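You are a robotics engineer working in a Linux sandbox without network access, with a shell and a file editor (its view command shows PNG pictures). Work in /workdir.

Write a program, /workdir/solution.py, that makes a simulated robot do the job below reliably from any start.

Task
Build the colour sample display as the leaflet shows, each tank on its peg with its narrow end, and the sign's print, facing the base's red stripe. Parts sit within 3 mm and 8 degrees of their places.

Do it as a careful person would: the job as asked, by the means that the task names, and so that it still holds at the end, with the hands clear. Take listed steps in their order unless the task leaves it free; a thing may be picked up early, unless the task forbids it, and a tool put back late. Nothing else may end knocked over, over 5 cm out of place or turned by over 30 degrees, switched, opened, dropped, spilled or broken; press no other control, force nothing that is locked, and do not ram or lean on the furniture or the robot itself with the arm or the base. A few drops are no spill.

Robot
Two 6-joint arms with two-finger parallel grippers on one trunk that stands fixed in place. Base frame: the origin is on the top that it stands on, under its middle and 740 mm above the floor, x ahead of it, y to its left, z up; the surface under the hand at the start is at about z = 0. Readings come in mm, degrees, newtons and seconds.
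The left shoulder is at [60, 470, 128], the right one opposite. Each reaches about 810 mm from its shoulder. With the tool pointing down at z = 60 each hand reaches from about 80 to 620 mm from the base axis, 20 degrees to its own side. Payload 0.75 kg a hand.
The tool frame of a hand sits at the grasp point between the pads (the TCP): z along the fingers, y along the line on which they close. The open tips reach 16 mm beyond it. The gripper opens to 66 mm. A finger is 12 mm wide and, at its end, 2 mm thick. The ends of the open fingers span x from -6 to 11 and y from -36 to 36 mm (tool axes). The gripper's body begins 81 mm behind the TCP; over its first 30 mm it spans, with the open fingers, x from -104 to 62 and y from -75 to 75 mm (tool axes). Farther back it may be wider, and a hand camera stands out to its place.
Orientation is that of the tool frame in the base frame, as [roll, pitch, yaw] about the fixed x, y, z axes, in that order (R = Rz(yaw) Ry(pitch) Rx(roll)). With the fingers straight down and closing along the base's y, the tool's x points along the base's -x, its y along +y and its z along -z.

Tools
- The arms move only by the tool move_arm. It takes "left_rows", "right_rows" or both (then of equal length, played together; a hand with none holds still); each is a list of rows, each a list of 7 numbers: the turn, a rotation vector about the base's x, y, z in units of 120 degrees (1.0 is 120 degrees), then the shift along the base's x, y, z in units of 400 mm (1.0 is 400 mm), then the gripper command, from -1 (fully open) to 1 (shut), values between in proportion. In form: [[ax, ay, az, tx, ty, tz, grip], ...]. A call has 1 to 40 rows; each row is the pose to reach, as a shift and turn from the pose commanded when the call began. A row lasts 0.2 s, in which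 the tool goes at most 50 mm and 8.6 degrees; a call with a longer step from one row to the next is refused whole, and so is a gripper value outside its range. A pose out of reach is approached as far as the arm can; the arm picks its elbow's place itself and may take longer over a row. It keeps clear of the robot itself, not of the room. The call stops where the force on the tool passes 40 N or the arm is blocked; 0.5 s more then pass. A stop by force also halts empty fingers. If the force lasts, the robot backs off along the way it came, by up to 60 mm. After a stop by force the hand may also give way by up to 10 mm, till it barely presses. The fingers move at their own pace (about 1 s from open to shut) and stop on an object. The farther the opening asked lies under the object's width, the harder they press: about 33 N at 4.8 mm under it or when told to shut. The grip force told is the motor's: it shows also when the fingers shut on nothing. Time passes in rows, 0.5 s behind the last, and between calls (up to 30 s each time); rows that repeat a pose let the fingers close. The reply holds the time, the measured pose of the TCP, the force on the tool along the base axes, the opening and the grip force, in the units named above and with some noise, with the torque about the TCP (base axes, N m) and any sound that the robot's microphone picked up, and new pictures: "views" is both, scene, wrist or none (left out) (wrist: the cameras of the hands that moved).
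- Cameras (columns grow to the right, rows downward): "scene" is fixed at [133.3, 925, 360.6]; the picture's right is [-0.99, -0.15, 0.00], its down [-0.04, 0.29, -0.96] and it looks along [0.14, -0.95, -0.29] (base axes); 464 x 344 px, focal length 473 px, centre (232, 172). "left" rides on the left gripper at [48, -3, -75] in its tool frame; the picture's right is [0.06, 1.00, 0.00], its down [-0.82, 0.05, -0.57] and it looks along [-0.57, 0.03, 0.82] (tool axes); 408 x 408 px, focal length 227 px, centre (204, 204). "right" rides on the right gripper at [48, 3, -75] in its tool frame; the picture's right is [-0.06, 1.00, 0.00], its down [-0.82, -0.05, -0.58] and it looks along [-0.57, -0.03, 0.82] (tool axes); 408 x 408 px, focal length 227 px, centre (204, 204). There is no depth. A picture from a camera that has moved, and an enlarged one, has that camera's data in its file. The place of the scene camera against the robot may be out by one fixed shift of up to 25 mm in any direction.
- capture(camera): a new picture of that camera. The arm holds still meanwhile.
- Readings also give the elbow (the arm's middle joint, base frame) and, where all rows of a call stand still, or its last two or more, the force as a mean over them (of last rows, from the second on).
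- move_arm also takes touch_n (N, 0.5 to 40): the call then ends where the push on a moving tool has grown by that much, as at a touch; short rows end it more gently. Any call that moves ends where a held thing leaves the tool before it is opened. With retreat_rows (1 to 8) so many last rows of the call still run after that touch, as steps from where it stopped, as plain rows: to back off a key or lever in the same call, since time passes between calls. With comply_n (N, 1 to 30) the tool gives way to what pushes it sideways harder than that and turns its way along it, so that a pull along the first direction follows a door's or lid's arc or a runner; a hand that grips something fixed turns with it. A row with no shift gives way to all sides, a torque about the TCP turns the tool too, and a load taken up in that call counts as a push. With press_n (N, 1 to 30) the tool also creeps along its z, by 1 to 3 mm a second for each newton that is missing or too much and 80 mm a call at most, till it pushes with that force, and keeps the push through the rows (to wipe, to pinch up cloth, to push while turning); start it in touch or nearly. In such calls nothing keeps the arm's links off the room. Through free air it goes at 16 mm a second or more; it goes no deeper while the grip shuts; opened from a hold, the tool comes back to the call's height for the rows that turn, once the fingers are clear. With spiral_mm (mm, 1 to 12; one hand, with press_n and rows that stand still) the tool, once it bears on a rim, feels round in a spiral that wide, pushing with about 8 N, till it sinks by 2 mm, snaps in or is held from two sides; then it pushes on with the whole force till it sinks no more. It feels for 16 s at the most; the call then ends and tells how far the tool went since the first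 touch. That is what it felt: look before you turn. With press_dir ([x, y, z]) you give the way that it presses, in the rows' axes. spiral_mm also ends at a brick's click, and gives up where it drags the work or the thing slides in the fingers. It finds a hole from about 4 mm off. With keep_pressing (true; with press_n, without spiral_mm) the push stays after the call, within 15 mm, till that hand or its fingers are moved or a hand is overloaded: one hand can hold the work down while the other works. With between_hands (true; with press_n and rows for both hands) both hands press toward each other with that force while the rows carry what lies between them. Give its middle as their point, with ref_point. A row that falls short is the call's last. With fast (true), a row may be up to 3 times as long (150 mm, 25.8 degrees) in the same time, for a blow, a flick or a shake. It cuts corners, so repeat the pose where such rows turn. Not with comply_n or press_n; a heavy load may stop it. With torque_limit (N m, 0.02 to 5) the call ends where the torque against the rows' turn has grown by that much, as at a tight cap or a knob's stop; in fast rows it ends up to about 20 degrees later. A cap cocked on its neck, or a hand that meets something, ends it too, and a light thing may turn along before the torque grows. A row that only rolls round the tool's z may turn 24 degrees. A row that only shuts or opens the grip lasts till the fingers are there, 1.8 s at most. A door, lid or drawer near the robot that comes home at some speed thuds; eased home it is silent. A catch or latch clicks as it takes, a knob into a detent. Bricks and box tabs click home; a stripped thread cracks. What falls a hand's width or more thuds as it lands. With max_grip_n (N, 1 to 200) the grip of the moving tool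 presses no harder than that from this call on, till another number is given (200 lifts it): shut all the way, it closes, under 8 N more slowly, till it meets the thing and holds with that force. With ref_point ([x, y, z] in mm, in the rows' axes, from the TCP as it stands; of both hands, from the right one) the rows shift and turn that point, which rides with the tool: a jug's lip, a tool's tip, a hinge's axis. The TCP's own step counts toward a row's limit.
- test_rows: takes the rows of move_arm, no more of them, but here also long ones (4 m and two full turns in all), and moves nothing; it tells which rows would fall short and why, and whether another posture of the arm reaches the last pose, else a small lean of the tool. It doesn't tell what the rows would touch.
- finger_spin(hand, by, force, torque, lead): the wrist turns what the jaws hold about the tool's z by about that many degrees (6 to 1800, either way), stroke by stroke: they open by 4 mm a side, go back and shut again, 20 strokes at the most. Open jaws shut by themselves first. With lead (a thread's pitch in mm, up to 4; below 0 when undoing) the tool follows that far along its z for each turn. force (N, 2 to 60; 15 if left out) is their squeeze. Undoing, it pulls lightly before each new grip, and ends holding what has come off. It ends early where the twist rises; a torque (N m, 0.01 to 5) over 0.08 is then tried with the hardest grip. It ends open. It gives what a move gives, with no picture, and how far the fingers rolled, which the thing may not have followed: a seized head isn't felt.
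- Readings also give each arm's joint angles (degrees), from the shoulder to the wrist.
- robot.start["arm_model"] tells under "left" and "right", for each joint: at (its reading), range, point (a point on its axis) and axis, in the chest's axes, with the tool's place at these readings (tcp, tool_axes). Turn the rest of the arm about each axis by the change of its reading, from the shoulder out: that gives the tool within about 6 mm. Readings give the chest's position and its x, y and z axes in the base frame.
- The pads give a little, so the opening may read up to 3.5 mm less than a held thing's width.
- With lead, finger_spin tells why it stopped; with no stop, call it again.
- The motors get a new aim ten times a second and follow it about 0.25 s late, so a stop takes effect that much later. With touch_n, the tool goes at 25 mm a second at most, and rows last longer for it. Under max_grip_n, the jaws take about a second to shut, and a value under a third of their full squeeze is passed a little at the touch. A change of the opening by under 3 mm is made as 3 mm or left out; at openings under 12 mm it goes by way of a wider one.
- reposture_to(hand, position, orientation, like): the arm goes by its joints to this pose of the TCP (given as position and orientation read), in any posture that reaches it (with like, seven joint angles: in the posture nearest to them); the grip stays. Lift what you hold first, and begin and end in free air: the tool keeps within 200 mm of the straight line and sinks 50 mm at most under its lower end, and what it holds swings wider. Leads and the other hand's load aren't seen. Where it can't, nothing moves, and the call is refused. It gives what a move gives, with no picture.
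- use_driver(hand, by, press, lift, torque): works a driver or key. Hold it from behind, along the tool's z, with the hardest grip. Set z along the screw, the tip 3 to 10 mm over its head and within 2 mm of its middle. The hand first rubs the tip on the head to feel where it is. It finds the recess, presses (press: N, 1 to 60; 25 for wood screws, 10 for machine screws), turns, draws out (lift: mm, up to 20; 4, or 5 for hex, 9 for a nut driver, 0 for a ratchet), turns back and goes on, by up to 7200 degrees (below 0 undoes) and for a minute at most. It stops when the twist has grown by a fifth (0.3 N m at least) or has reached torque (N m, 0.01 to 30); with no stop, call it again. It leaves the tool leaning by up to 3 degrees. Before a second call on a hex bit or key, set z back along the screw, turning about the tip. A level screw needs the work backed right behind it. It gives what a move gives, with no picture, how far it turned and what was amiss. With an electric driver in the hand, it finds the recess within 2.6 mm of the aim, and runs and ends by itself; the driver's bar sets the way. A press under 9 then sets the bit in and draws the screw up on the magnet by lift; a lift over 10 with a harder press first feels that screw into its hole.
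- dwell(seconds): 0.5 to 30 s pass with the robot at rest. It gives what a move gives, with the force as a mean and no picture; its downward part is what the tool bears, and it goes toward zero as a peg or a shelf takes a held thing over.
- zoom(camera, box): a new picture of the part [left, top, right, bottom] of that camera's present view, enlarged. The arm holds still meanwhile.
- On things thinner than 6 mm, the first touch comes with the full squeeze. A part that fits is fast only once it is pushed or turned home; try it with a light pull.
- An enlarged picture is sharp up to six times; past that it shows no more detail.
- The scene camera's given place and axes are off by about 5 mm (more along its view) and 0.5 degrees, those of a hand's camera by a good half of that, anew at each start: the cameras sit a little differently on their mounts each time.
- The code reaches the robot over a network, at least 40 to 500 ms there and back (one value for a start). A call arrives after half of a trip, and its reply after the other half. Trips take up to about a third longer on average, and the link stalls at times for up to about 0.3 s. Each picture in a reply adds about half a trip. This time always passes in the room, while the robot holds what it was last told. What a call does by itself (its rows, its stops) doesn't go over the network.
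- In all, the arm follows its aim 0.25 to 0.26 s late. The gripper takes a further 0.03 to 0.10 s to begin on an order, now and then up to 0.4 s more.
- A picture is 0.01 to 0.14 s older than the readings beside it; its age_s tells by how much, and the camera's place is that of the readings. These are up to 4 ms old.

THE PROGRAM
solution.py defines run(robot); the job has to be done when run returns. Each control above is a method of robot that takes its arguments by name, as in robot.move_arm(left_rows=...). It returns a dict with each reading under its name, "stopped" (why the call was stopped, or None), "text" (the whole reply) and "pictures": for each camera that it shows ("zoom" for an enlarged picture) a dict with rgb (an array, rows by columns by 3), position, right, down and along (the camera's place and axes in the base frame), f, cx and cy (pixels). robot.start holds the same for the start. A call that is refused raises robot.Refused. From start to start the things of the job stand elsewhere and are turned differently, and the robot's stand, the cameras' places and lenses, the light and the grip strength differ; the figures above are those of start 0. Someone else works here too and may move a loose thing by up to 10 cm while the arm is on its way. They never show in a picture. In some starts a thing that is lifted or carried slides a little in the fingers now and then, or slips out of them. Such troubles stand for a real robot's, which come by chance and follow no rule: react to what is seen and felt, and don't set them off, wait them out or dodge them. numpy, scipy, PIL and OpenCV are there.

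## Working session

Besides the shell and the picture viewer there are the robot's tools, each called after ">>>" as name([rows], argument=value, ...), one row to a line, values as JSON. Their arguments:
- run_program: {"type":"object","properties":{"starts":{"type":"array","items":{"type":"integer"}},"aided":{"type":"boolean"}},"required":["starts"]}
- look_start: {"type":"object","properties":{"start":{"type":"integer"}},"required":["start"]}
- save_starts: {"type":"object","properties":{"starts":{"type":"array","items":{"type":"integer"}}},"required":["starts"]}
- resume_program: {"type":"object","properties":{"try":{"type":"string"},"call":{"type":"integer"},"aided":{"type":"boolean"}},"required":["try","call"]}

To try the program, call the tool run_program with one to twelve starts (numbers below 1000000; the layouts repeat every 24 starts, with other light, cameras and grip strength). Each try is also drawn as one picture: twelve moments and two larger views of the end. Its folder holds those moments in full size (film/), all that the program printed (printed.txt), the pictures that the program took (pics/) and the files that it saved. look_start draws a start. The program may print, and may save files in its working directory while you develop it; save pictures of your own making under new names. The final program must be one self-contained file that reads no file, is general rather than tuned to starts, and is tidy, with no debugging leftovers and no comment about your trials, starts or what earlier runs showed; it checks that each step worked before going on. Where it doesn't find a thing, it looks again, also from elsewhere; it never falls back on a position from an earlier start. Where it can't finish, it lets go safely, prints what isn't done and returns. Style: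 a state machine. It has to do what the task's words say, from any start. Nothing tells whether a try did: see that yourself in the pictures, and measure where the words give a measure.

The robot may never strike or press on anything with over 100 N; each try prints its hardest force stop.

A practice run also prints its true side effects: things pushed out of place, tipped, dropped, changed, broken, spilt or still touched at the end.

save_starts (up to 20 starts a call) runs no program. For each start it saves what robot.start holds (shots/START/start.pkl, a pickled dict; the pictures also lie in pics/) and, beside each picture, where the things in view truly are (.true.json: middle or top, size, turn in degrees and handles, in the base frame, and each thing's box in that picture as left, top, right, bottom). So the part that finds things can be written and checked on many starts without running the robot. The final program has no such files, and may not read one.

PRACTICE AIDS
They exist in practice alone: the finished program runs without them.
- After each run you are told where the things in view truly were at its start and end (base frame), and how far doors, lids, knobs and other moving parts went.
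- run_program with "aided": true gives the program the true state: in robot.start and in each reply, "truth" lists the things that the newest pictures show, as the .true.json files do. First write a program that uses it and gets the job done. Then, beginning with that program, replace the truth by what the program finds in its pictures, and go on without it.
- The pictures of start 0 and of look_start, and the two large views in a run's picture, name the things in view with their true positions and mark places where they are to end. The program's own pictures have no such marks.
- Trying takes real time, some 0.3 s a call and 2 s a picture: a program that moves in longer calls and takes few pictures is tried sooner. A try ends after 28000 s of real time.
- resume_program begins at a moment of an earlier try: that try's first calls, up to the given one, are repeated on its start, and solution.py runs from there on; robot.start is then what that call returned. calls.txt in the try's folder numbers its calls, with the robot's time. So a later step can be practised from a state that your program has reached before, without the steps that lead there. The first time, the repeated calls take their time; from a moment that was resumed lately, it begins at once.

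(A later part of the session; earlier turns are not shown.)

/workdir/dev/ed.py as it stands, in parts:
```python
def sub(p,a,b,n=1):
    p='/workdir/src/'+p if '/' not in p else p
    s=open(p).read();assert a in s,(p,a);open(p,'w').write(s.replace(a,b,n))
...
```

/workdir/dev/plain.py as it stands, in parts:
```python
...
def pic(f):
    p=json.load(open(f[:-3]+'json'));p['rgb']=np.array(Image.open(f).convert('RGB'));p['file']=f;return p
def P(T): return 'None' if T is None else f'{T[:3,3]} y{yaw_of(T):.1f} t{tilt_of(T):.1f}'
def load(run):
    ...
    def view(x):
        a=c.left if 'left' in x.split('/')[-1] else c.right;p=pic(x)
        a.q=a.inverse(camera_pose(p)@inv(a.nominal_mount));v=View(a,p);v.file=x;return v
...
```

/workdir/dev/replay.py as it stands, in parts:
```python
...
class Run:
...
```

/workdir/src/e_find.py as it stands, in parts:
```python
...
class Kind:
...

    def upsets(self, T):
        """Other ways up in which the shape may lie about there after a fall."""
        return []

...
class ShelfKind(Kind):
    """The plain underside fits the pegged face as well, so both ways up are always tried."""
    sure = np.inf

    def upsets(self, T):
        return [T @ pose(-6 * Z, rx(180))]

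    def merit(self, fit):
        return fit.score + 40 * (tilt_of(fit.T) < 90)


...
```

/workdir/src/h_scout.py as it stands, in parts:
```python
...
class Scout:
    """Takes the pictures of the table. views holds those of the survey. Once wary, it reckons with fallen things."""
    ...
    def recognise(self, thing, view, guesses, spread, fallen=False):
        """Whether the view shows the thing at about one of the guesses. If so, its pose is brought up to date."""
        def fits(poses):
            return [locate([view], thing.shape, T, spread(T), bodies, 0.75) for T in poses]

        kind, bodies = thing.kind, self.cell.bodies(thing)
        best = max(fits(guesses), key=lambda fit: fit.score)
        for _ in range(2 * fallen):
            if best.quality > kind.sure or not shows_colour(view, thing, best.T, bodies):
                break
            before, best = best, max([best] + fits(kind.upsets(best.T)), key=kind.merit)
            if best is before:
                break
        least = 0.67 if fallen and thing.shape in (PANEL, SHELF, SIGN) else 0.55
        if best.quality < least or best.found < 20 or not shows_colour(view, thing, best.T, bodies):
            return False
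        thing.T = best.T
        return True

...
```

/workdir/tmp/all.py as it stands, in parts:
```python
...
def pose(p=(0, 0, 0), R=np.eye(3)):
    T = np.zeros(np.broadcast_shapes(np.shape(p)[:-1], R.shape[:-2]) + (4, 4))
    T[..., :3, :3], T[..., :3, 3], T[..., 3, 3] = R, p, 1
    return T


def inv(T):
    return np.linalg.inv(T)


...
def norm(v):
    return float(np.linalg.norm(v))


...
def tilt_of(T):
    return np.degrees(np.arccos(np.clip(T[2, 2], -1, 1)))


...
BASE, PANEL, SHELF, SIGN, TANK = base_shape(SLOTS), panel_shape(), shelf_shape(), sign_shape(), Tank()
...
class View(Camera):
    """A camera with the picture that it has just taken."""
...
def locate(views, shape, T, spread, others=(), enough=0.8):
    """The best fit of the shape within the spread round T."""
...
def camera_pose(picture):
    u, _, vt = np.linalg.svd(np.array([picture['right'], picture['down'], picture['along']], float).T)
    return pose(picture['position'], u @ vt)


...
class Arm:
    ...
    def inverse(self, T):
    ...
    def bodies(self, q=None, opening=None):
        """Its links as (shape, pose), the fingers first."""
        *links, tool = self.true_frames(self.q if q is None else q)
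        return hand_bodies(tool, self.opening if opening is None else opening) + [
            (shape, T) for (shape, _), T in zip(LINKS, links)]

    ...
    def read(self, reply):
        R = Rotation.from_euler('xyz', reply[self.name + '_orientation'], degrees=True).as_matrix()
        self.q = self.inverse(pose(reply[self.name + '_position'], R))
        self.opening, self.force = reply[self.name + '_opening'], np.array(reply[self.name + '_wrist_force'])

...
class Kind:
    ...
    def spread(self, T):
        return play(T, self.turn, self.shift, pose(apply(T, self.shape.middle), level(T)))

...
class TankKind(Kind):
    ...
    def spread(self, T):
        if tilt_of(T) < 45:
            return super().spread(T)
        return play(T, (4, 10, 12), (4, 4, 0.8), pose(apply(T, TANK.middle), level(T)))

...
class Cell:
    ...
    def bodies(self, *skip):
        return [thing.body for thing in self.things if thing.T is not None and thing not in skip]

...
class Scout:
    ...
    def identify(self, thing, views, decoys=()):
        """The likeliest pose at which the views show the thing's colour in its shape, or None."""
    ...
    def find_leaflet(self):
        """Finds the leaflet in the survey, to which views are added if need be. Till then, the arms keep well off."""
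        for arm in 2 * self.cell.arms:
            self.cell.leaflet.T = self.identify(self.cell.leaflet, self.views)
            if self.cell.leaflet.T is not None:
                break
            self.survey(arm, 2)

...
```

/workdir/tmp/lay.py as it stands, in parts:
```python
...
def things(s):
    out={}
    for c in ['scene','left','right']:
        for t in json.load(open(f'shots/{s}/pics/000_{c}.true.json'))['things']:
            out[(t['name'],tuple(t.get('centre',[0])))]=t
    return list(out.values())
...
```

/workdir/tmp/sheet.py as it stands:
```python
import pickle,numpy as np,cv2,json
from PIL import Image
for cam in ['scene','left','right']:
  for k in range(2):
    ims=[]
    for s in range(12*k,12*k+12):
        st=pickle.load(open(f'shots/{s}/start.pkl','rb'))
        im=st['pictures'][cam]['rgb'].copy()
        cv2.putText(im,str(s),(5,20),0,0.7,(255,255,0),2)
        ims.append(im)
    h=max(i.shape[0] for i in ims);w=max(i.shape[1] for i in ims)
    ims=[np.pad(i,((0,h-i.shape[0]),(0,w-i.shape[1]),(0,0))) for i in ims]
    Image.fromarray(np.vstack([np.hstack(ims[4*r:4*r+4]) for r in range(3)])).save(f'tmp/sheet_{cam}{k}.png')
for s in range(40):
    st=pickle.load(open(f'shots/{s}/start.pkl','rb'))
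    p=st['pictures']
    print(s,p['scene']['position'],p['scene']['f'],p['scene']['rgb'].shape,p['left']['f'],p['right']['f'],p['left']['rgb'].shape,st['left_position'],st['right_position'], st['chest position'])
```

View /workdir/tmp/p1.png

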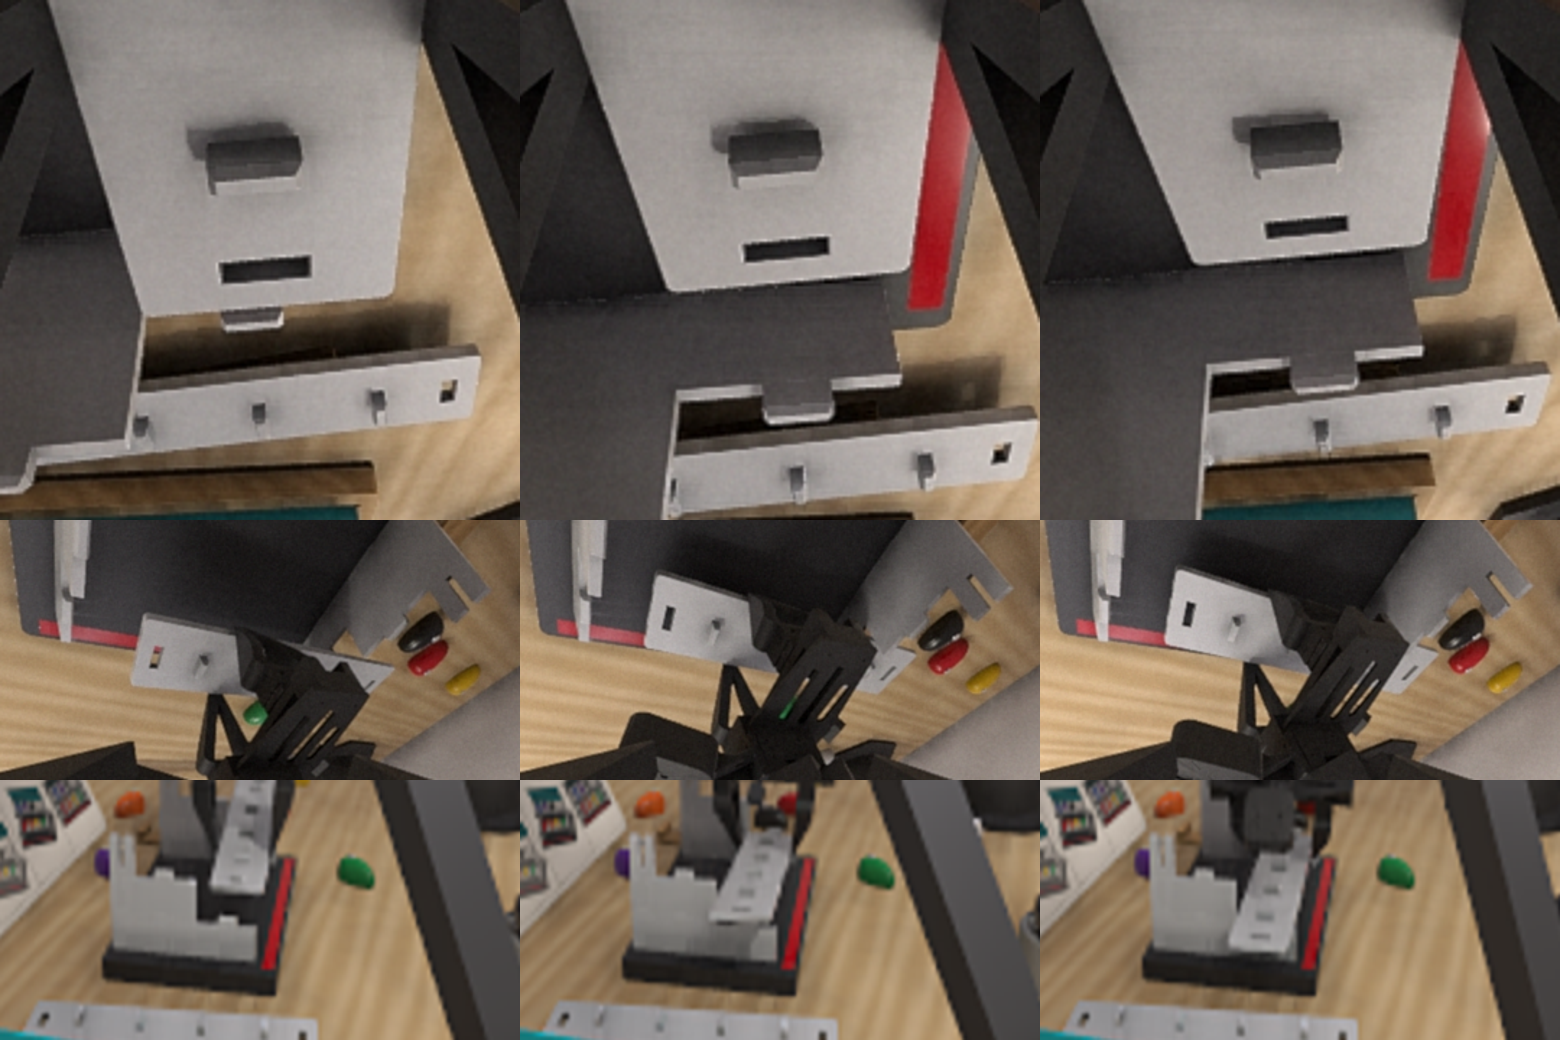

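View /workdir/tmp/sheet.png

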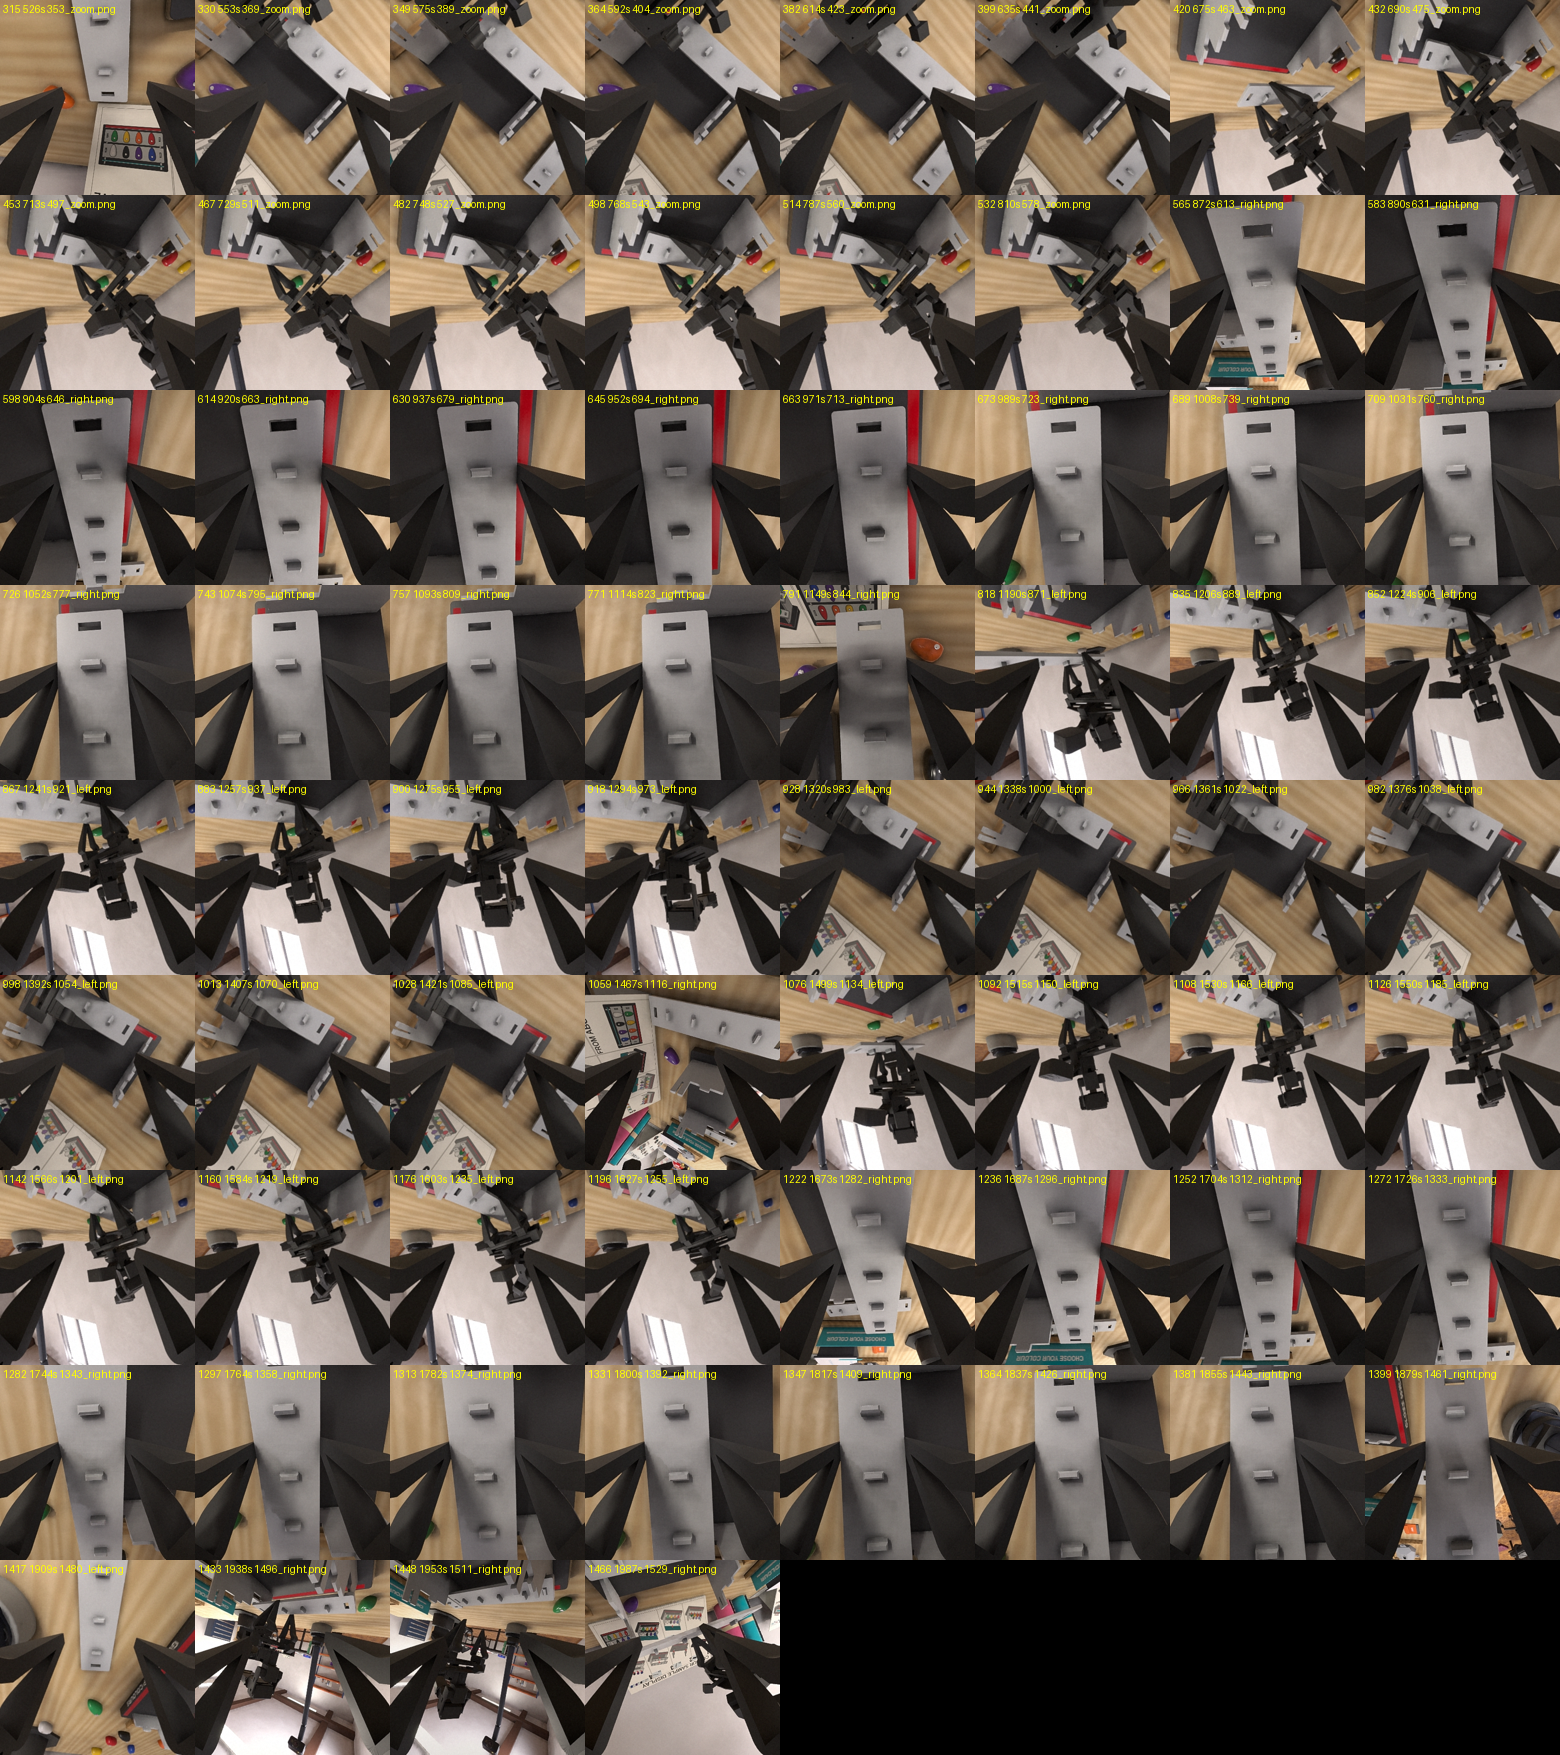

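```bash
cd /workdir/dev; cat > r1.py <<'E'
from plain import *
b=load('036_start234');c,sc=b.cell,b.scout;sc.find_leaflet();print(P(c.leaflet.T))
res=collections.Counter()
for s in range(6):
    c.rng=np.random.default_rng(s);out=[]
    for p in c.shelves: p.T=None
    for p in c.shelves: p.T=sc.identify(p,sc.views);out.append(P(p.T))
    print(out)
sh=c.shelves[0];c.shelves[1].T=None;T0=pose((424,-221,22))
for x in b.files:
    n=int(x.split('/')[-1].split('_')[0])
    if 185<n<209 and 'zoom' in x:
        p=pic(x);a=c.right;a.q=a.inverse(camera_pose(p)@inv(a.nominal_mount));v=View(a,p)
        fs=[locate([v],SHELF,T,sh.kind.spread(T),c.bodies(sh),.75) for T in [T0@pose(d*X) for d in(-54,0,54)]]
        print(n,[(f.T[:3,3].round().tolist(),round(f.quality,2),round(f.score),round(f.weakest,2)) for f in fs])
E
cat > r2.py <<'E'
"""shelf inspections of traced runs: scores at the found pose and one peg pitch to either side"""
from replay import *
import sys
for run in sys.argv[1:]:
    R=Run(run);st=R.states
    for k,nx in zip(st,st[1:]):
        if k[1]!='find_part' or k[3]['part'] not in(5,6) or nx[1]!='make_plan': continue
        ns=[n for n in R.views if k[2]<n<=nx[2]]
        if not ns: continue
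        v=R.view(ns[-1]);c=R.cell;sh=c.things[k[3]['part']];T0=nx[3]['things'][k[3]['part']][0]
        fs=[locate([v],SHELF,T,sh.kind.spread(T),c.bodies(sh),.75) for T in [T0@pose(d*X) for d in(0,-54,54)]]
        print(run,k[3]['part'],f'tilt {tilt_of(T0):.0f}',' '.join(f'q{f.quality:.2f} s{f.score:.0f}' for f in fs),f'margin {fs[0].score-max(fs[1].score,fs[2].score):.0f}',flush=True)
E
(OMP_NUM_THREADS=1 python3 r1.py > ../tmp/a.txt 2>&1; OMP_NUM_THREADS=1 timeout 120 python3 r2.py $(for s in $(seq 160 171); do echo 26_$s; done) >> ../tmp/a.txt 2>&1) & OMP_NUM_THREADS=1 timeout 170 python3 r2.py $(for s in $(seq 136 147); do echo 24_$s; done)  $(for s in $(seq 148 159); do echo 25_$s; done) > ../tmp/b.txt 2>&1; wait; cat ../tmp/a.txt ../tmp/b.txt
```

```text
[564.2 -28.7   3. ] y-90.3 t0.1
['[ 420.5 -219.3   22.1] y179.7 t5.5', '[327.4 217.2  21.7] y8.6 t1.7']
['[327.4 217.2  21.5] y8.6 t2.6', '[ 420.8 -219.4   21.8] y-0.2 t4.5']
['[ 420.6 -219.9   22. ] y-0.2 t0.9', '[327.3 217.2  21.7] y8.6 t1.6']
['[327.3 217.2  21.3] y8.6 t2.8', '[ 420.6 -219.9   22. ] y179.8 t1.2']
['[327.2 217.4  21.6] y-171.3 t0.5', '[ 420.5 -219.4   22.1] y-0.3 t4.7']
['[ 420.5 -219.3   22.1] y-0.3 t5.3', '[327.4 217.2  21.5] y8.6 t2.6']
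188 [([369.0, -220.0, 20.0], 0.31, -91, np.float64(0.1)), ([422.0, -220.0, 20.0], 0.55, 29, np.float64(0.1)), ([477.0, -221.0, 17.0], 0.6, 46, np.float64(0.21))]
189 [([369.0, -215.0, 18.0], 0.18, -161, np.float64(0.03)), ([424.0, -213.0, 18.0], 0.17, -120, np.float64(0.04)), ([493.0, -222.0, 23.0], 0.45, -6, np.float64(0.08))]
195 [([367.0, -220.0, 23.0], 0.75, 118, np.float64(0.24)), ([425.0, -220.0, 22.0], 0.81, 152, np.float64(0.46)), ([475.0, -221.0, 23.0], 0.83, 222, np.float64(0.54))]
26_160 5 tilt 1 q0.90 s271 q0.68 s113 q0.71 s132 margin 139
26_160 6 tilt 22 q0.91 s282 q0.70 s124 q0.75 s164 margin 118
26_161 5 tilt 0 q0.93 s299 q0.70 s118 q0.72 s142 margin 157
26_161 6 tilt 4 q0.84 s189 q0.61 s61 q0.63 s69 margin 120
26_162 5 tilt 1 q0.91 s261 q0.73 s134 q0.76 s134 margin 127
26_162 6 tilt 0 q0.92 s273 q0.71 s134 q0.66 s96 margin 139
26_163 5 tilt 0 q0.90 s200 q0.66 s78 q0.68 s117 margin 83
26_163 6 tilt 0 q0.93 s295 q0.75 s160 q0.68 s114 margin 135
26_164 5 tilt 1 q0.93 s248 q0.61 s66 q0.74 s163 margin 85
26_164 6 tilt 0 q0.79 s171 q0.67 s98 q0.68 s103 margin 68
26_165 5 tilt 1 q0.93 s258 q0.72 s122 q0.70 s129 margin 130
26_165 6 tilt 1 q0.90 s211 q0.68 s116 q0.65 s81 margin 95
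26_166 5 tilt 1 q0.83 s253 q0.65 s106 q0.77 s177 margin 76
26_166 6 tilt 0 q0.87 s271 q0.64 s87 q0.70 s135 margin 137
26_167 5 tilt 1 q0.91 s286 q0.69 s124 q0.71 s129 margin 157
26_167 6 tilt 5 q0.76 s167 q0.77 s148 q0.71 s124 margin 18
26_168 5 tilt 7 q0.82 s161 q0.61 s73 q0.67 s104 margin 56
26_168 6 tilt 4 q0.86 s288 q0.66 s108 q0.77 s184 margin 104
26_169 5 tilt 13 q0.77 s188 q0.77 s163 q0.68 s108 margin 24
26_169 6 tilt 0 q0.85 s256 q0.68 s124 q0.65 s95 margin 132
26_170 5 tilt 5 q0.91 s282 q0.69 s121 q0.75 s164 margin 118
26_170 6 tilt 4 q0.92 s332 q0.72 s163 q0.70 s127 margin 170
26_171 5 tilt 0 q0.77 s149 q0.58 s44 q0.59 s49 margin 100
26_171 6 tilt 1 q0.83 s236 q0.64 s99 q0.65 s92 margin 137
24_136 5 tilt 0 q0.89 s271 q0.75 s151 q0.65 s102 margin 120
24_136 6 tilt 17 q0.75 s173 q0.68 s100 q0.73 s142 margin 31
24_137 5 tilt 0 q0.88 s226 q0.68 s128 q0.67 s121 margin 97
24_137 6 tilt 5 q0.90 s237 q0.70 s105 q0.70 s125 margin 112
24_138 5 tilt 1 q0.80 s222 q0.66 s97 q0.64 s103 margin 119
24_138 6 tilt 1 q0.76 s190 q0.64 s88 q0.60 s68 margin 102
24_139 5 tilt 1 q0.94 s264 q0.68 s111 q0.75 s140 margin 124
24_139 6 tilt 0 q0.93 s305 q0.81 s185 q0.69 s107 margin 120
24_140 5 tilt 4 q0.84 s226 q0.74 s153 q0.76 s137 margin 74
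24_140 6 tilt 0 q0.80 s204 q0.62 s76 q0.56 s45 margin 127
24_141 5 tilt 2 q0.89 s263 q0.70 s125 q0.68 s112 margin 138
24_141 6 tilt 1 q0.93 s300 q0.72 s146 q0.69 s113 margin 155
24_142 5 tilt 2 q0.90 s282 q0.74 s155 q0.66 s103 margin 127
24_142 6 tilt 5 q0.78 s177 q0.71 s123 q0.74 s138 margin 39
24_143 5 tilt 4 q0.77 s169 q0.59 s55 q0.71 s121 margin 49
24_143 6 tilt 3 q0.75 s146 q0.63 s75 q0.66 s83 margin 64
24_144 5 tilt 4 q0.90 s273 q0.64 s94 q0.67 s113 margin 161
24_144 6 tilt 6 q0.79 s183 q0.69 s105 q0.67 s103 margin 78
24_145 5 tilt 16 q0.93 s264 q0.67 s105 q0.71 s141 margin 122
24_145 5 tilt 17 q0.95 s239 q0.64 s88 q0.72 s106 margin 133
24_145 6 tilt 1 q0.88 s246 q0.71 s130 q0.74 s127 margin 116
24_146 5 tilt 4 q0.86 s237 q0.78 s153 q0.66 s98 margin 83
24_146 6 tilt 4 q0.87 s252 q0.66 s101 q0.72 s132 margin 120
24_147 5 tilt 1 q0.95 s321 q0.75 s161 q0.66 s111 margin 160
24_147 6 tilt 0 q0.83 s212 q0.64 s87 q0.67 s104 margin 108
25_148 5 tilt 0 q0.90 s262 q0.65 s95 q0.69 s125 margin 138
25_148 6 tilt 0 q0.94 s282 q0.72 s128 q0.76 s148 margin 134
25_149 5 tilt 1 q0.93 s271 q0.68 s103 q0.69 s121 margin 151
25_149 6 tilt 3 q0.89 s267 q0.70 s130 q0.68 s111 margin 137
25_150 5 tilt 2 q0.81 s208 q0.73 s119 q0.63 s86 margin 89
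25_150 6 tilt 21 q0.93 s258 q0.73 s134 q0.72 s105 margin 123
25_151 5 tilt 3 q0.94 s271 q0.71 s123 q0.75 s142 margin 129
25_151 6 tilt 5 q0.87 s232 q0.69 s112 q0.62 s82 margin 120
25_152 5 tilt 1 q0.89 s240 q0.67 s109 q0.65 s86 margin 131
25_152 6 tilt 19 q0.91 s275 q0.67 s102 q0.70 s137 margin 138
25_153 5 tilt 2 q0.91 s239 q0.77 s129 q0.61 s68 margin 109
25_153 6 tilt 7 q0.75 s142 q0.56 s33 q0.58 s48 margin 94
25_154 5 tilt 0 q0.95 s276 q0.79 s163 q0.73 s124 margin 113
25_154 6 tilt 0 q0.91 s298 q0.74 s155 q0.71 s130 margin 143
25_155 5 tilt 1 q0.93 s254 q0.60 s49 q0.65 s88 margin 166
25_155 6 tilt 0 q0.90 s216 q0.71 s129 q0.71 s126 margin 87
25_156 5 tilt 0 q0.79 s174 q0.66 s99 q0.67 s93 margin 74
25_156 6 tilt 11 q0.80 s199 q0.65 s90 q0.57 s45 margin 109
25_157 5 tilt 0 q0.80 s237 q0.58 s53 q0.62 s88 margin 149
25_157 6 tilt 1 q0.92 s309 q0.70 s129 q0.72 s146 margin 163
25_158 5 tilt 6 q0.86 s211 q0.70 s130 q0.72 s153 margin 58
25_158 6 tilt 0 q0.83 s194 q0.65 s91 q0.67 s88 margin 104
25_158 6 tilt 0 q0.94 s306 q0.74 s156 q0.67 s111 margin 150
25_159 5 tilt 0 q0.88 s206 q0.64 s71 q0.70 s92 margin 114
25_159 6 tilt 7 q0.89 s270 q0.68 s119 q0.65 s97 margin 150
```

```bash
cd /workdir; cat > dev/e1.py <<'E'
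from ed import *
sub('e_find.py','''    def upsets(self, T):
        """Other ways up in which''','''    def slides(self, T):
        """Poses to which the shape may have been moved and yet fit T fairly well."""
        return []

    def upsets(self, T):
        """Other ways up in which''')
sub('e_find.py','''    """The plain underside fits the pegged face as well, so both ways up are always tried."""
    sure = np.inf

''','''    """A shelf looks much alike all along. Its plain underside fits the pegged face too, so both ways up are tried."""
    sure = np.inf

    def slides(self, T):
        return [T @ pose(side * shift * X) for shift in range(18, 109, 18) for side in (-1, 1)]

''')
sub('h_scout.py','''        best = max(fits(guesses), key=lambda fit: fit.score)
''','''        best = max(fits(guesses), key=lambda fit: fit.score)
        if 0.5 < best.quality < 0.88:
            best = max([best] + fits(kind.slides(best.T)), key=lambda fit: fit.score + SLIDE_MARGIN * (fit is not best) * -1)
''')
sub('h_scout.py','''key=lambda fit: fit.score + SLIDE_MARGIN * (fit is not best) * -1)''','''key=lambda fit: fit.score + 15 * (fit is best))''')
E
python3 -c "import sys;sys.path.insert(0,'dev');exec(open('dev/e1.py').read())"; awk 'length>120' src/*.py; cd dev; cat > r1.py <<'E'
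from plain import *
b=load('036_start234');c,sc=b.cell,b.scout;sc.find_leaflet()
sh=c.shelves[0];T0=pose((421,-219.5,22))
for x in b.files:
    n=int(x.split('/')[-1].split('_')[0])
    if n in(188,195,350,353):
        p=pic(x);a=c.right;a.q=a.inverse(camera_pose(p)@inv(a.nominal_mount));v=View(a,p)
        if n<300:
            t=time.time();r=sc.recognise(sh,v,[T0],sh.kind.spread if n==188 else lambda T:.6*sh.kind.spread(T));print(n,r,P(sh.T),f'{time.time()-t:.1f}s')
E
cat > r2.py <<'E'
"""shelf inspections and pre-pick looks of traced runs, from the right pose and from a slid one"""
from replay import *
import sys
rng=np.random.default_rng(1)
for run in sys.argv[1:]:
    R=Run(run);st=R.states;sc=Scout(R.cell)
    for k,nx in zip(st,st[1:]):
        if k[1] not in('find_part','pick') or k[3]['part'] not in(5,6) or nx[1]!='make_plan': continue
        ns=[n for n in R.views if k[2]<n<=nx[2]]
        if not ns: continue
        v=R.view(ns[-1]);c=R.cell;sh=c.things[k[3]['part']];T0=nx[3]['things'][k[3]['part']][0];out=[]
        sp=sh.kind.spread if k[1]=='find_part' else lambda T:.6*sh.kind.spread(T)
        for d in(0,rng.choice([-1,1])*rng.choice([54,rng.uniform(15,100)])):
            t=time.time();r=sc.recognise(sh,v,[T0@pose(d*X)],sp)
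            out.append(f'd{d:.0f}:'+(f'{norm(sh.T[:3,3]-T0[:3,3]):.0f}' if r else 'no')+f' ({time.time()-t:.1f}s)')
        print(run,k[1],*out,flush=True)
E
(OMP_NUM_THREADS=1 python3 r1.py > ../tmp/a.txt 2>&1; OMP_NUM_THREADS=1 timeout 200 python3 r2.py $(for s in $(seq 166 171) $(seq 160 165); do echo 26_$s; done) >> ../tmp/a.txt 2>&1) & OMP_NUM_THREADS=1 timeout 230 python3 r2.py $(for s in $(seq 136 147); do echo 24_$s; done)  $(for s in $(seq 148 159); do echo 25_$s; done) > ../tmp/b.txt 2>&1; wait; cat ../tmp/a.txt ../tmp/b.txt | paste - -
```

```text
188 True [ 530.6 -221.2   15.7] y-0.7 t9.8 10.1s	195 True [ 421.4 -220.4   22.3] y-0.3 t0.3 0.1s
26_166 find_part d0:0 (9.2s) d-96:0 (9.0s)	26_166 pick d0:0 (0.1s) d-54:0 (6.5s)
26_166 find_part d0:0 (12.6s) d-54:0 (12.8s)	26_166 pick d0:0 (0.1s) d-50:0 (9.7s)
26_167 find_part d0:0 (0.1s) d17:0 (0.7s)	26_167 pick d0:0 (0.1s) d61:0 (12.2s)
26_167 find_part d0:0 (11.1s) d54:10 (11.7s)	26_167 pick d0:0 (0.1s) d-54:0 (8.8s)
26_168 find_part d0:0 (8.3s) d54:0 (13.6s)	26_168 pick d0:0 (0.1s) d54:0 (11.5s)
26_168 find_part d0:0 (12.1s) d-39:0 (12.4s)	26_168 pick d0:0 (0.1s) d-54:0 (11.4s)
24_136 find_part d0:0 (0.1s) d-96:0 (10.1s)	24_136 pick d0:0 (0.1s) d-54:0 (10.8s)
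24_136 find_part d0:3 (12.5s) d-54:3 (9.5s)	24_136 pick d0:0 (0.1s) d-50:3 (9.0s)
24_137 find_part d0:0 (0.1s) d17:0 (0.5s)	24_137 pick d0:0 (0.1s) d61:0 (8.7s)
24_137 find_part d0:0 (0.1s) d54:0 (10.6s)	24_137 pick d0:0 (0.1s) d-54:0 (11.9s)
24_138 find_part d0:0 (14.1s) d54:0 (15.6s)	24_138 pick d0:0 (0.1s) d54:0 (9.5s)
24_138 find_part d0:0 (13.8s) d-39:0 (9.1s)	24_138 pick d0:0 (0.1s) d-54:0 (13.2s)
24_139 find_part d0:0 (0.1s) d77:0 (11.2s)	24_139 pick d0:0 (0.1s) d-39:0 (11.8s)
24_139 find_part d0:0 (0.1s) d54:0 (12.0s)	24_139 pick d0:0 (0.1s) d-25:3 (10.9s)
```

```bash
cd /workdir && cmp solution.py tmp/solution_035.py && echo same && wc -l solution.py && ls runs | tail -14 && cat dev/lastpics.py && cat dev/sheet.py && nproc
```

```text
same
2512 solution.py
033_start227
034_start221
036_start228
036_start229
036_start230
036_start231
036_start232
036_start233
036_start234
036_start235
036_start236
036_start237
036_start238
036_start239
"""sheet of the last pictures that the program took: python3 dev/lastpics.py N RUNDIR... """
import sys,glob
from PIL import Image,ImageDraw
n=int(sys.argv[1]);rows=sys.argv[2:];per=8;k=(n+per-1)//per;w=190
S=Image.new('RGB',(w*per,w*k*len(rows)))
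for j,r in enumerate(rows):
    fs=sorted(glob.glob(f'runs/{r}/pics/*.png'),key=lambda f:int(f.split('/')[-1].split('_')[0]))[-n:]
    for i,f in enumerate(fs):
        im=Image.open(f).convert('RGB').resize((w,w));ImageDraw.Draw(im).text((3,3),r[-3:]+' '+f.split('/')[-1],fill='yellow');S.paste(im,(w*(i%per),w*(k*j+i//per)))
S.save('tmp/last.png')
"""sheet of a plain run's pictures between two times: python3 dev/sheet.py RUNDIR T0 T1 [step]"""
import sys,glob
from PIL import Image,ImageDraw
r=sys.argv[1];t0,t1=map(float,sys.argv[2:4]);step=int(sys.argv[4]) if len(sys.argv)>4 else 1
calls=[l.split() for l in open(f'runs/{r}/calls.txt')];calls=[(int(c[0]),float(c[1])) for c in calls if c[3] in('capture','zoom')]
fs=sorted(glob.glob(f'runs/{r}/pics/*.png'),key=lambda f:int(f.split('/')[-1].split('_')[0]));fs=[f for f in fs if int(f.split('/')[-1].split('_')[0])>0]
print(len(calls),len(fs),fs[:3],fs[-2:])
P=[(c,f) for c,f in zip(calls[-len(fs):],fs) if t0<=c[1]<=t1][::step];per=6 if len(P)<=30 else 8;w=1560//per
S=Image.new('RGB',(w*per,w*((len(P)+per-1)//per)))
for i,(c,f) in enumerate(P):
    im=Image.open(f).convert('RGB').resize((w,w));ImageDraw.Draw(im).text((3,3),f'{c[0]} {c[1]:.0f}s '+f.split('/')[-1],fill='yellow');S.paste(im,(w*(i%per),w*(i//per)))
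S.save('tmp/sheet.png')
2
```

```bash
cd /workdir && for s in 228 229 230 231 232 233 234 235 236 237 238 239; do echo "== $s"; ls runs/036_start$s | head -20 | tr '\n' ' '; echo; cat runs/036_start$s/printed.txt | cut -c1-200 | tail -40; done
```

```text
== 228
calls.txt film film.png pics printed.txt solution.py 
== 229
calls.txt film film.png pics printed.txt solution.py 
== 230
calls.txt film film.png pics printed.txt solution.py 
== 231
calls.txt film film.png pics printed.txt solution.py 
== 232
calls.txt film film.png pics printed.txt solution.py 
== 233
calls.txt film film.png pics printed.txt solution.py 
== 234
calls.txt film film.png pics printed.txt solution.py 
== 235
calls.txt film film.png pics printed.txt solution.py 
== 236
calls.txt film film.png pics printed.txt solution.py 
== 237
calls.txt film film.png pics printed.txt solution.py 
== 238
calls.txt film film.png pics printed.txt solution.py 
== 239
calls.txt film film.png pics printed.txt solution.py 
```

```bash
cd /workdir && python3 dev/lastpics.py 16 036_start228 036_start229 036_start230 && cp tmp/last.png tmp/lastA.png && python3 dev/lastpics.py 16 036_start232 036_start237 036_start238 && cp tmp/last.png tmp/lastB.png; for s in 228 229 230 231 232 233 234 235 236 237 238 239; do echo $s $(wc -l < runs/036_start$s/calls.txt) $(tail -1 runs/036_start$s/calls.txt | cut -c1-60); done
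```

```text
228 760 760 1322.5 s move_arm
229 605 605 1075.4 s move_arm
230 621 621 1020.5 s move_arm
231 574 574 905.3 s move_arm
232 633 633 1102.5 s move_arm
233 650 650 1029.3 s move_arm
234 1959 1959 2766.1 s move_arm
235 656 656 1297.0 s move_arm
236 583 583 920.5 s move_arm
237 668 668 1107.5 s move_arm
238 629 629 1136.2 s move_arm
239 593 593 973.1 s move_arm
```

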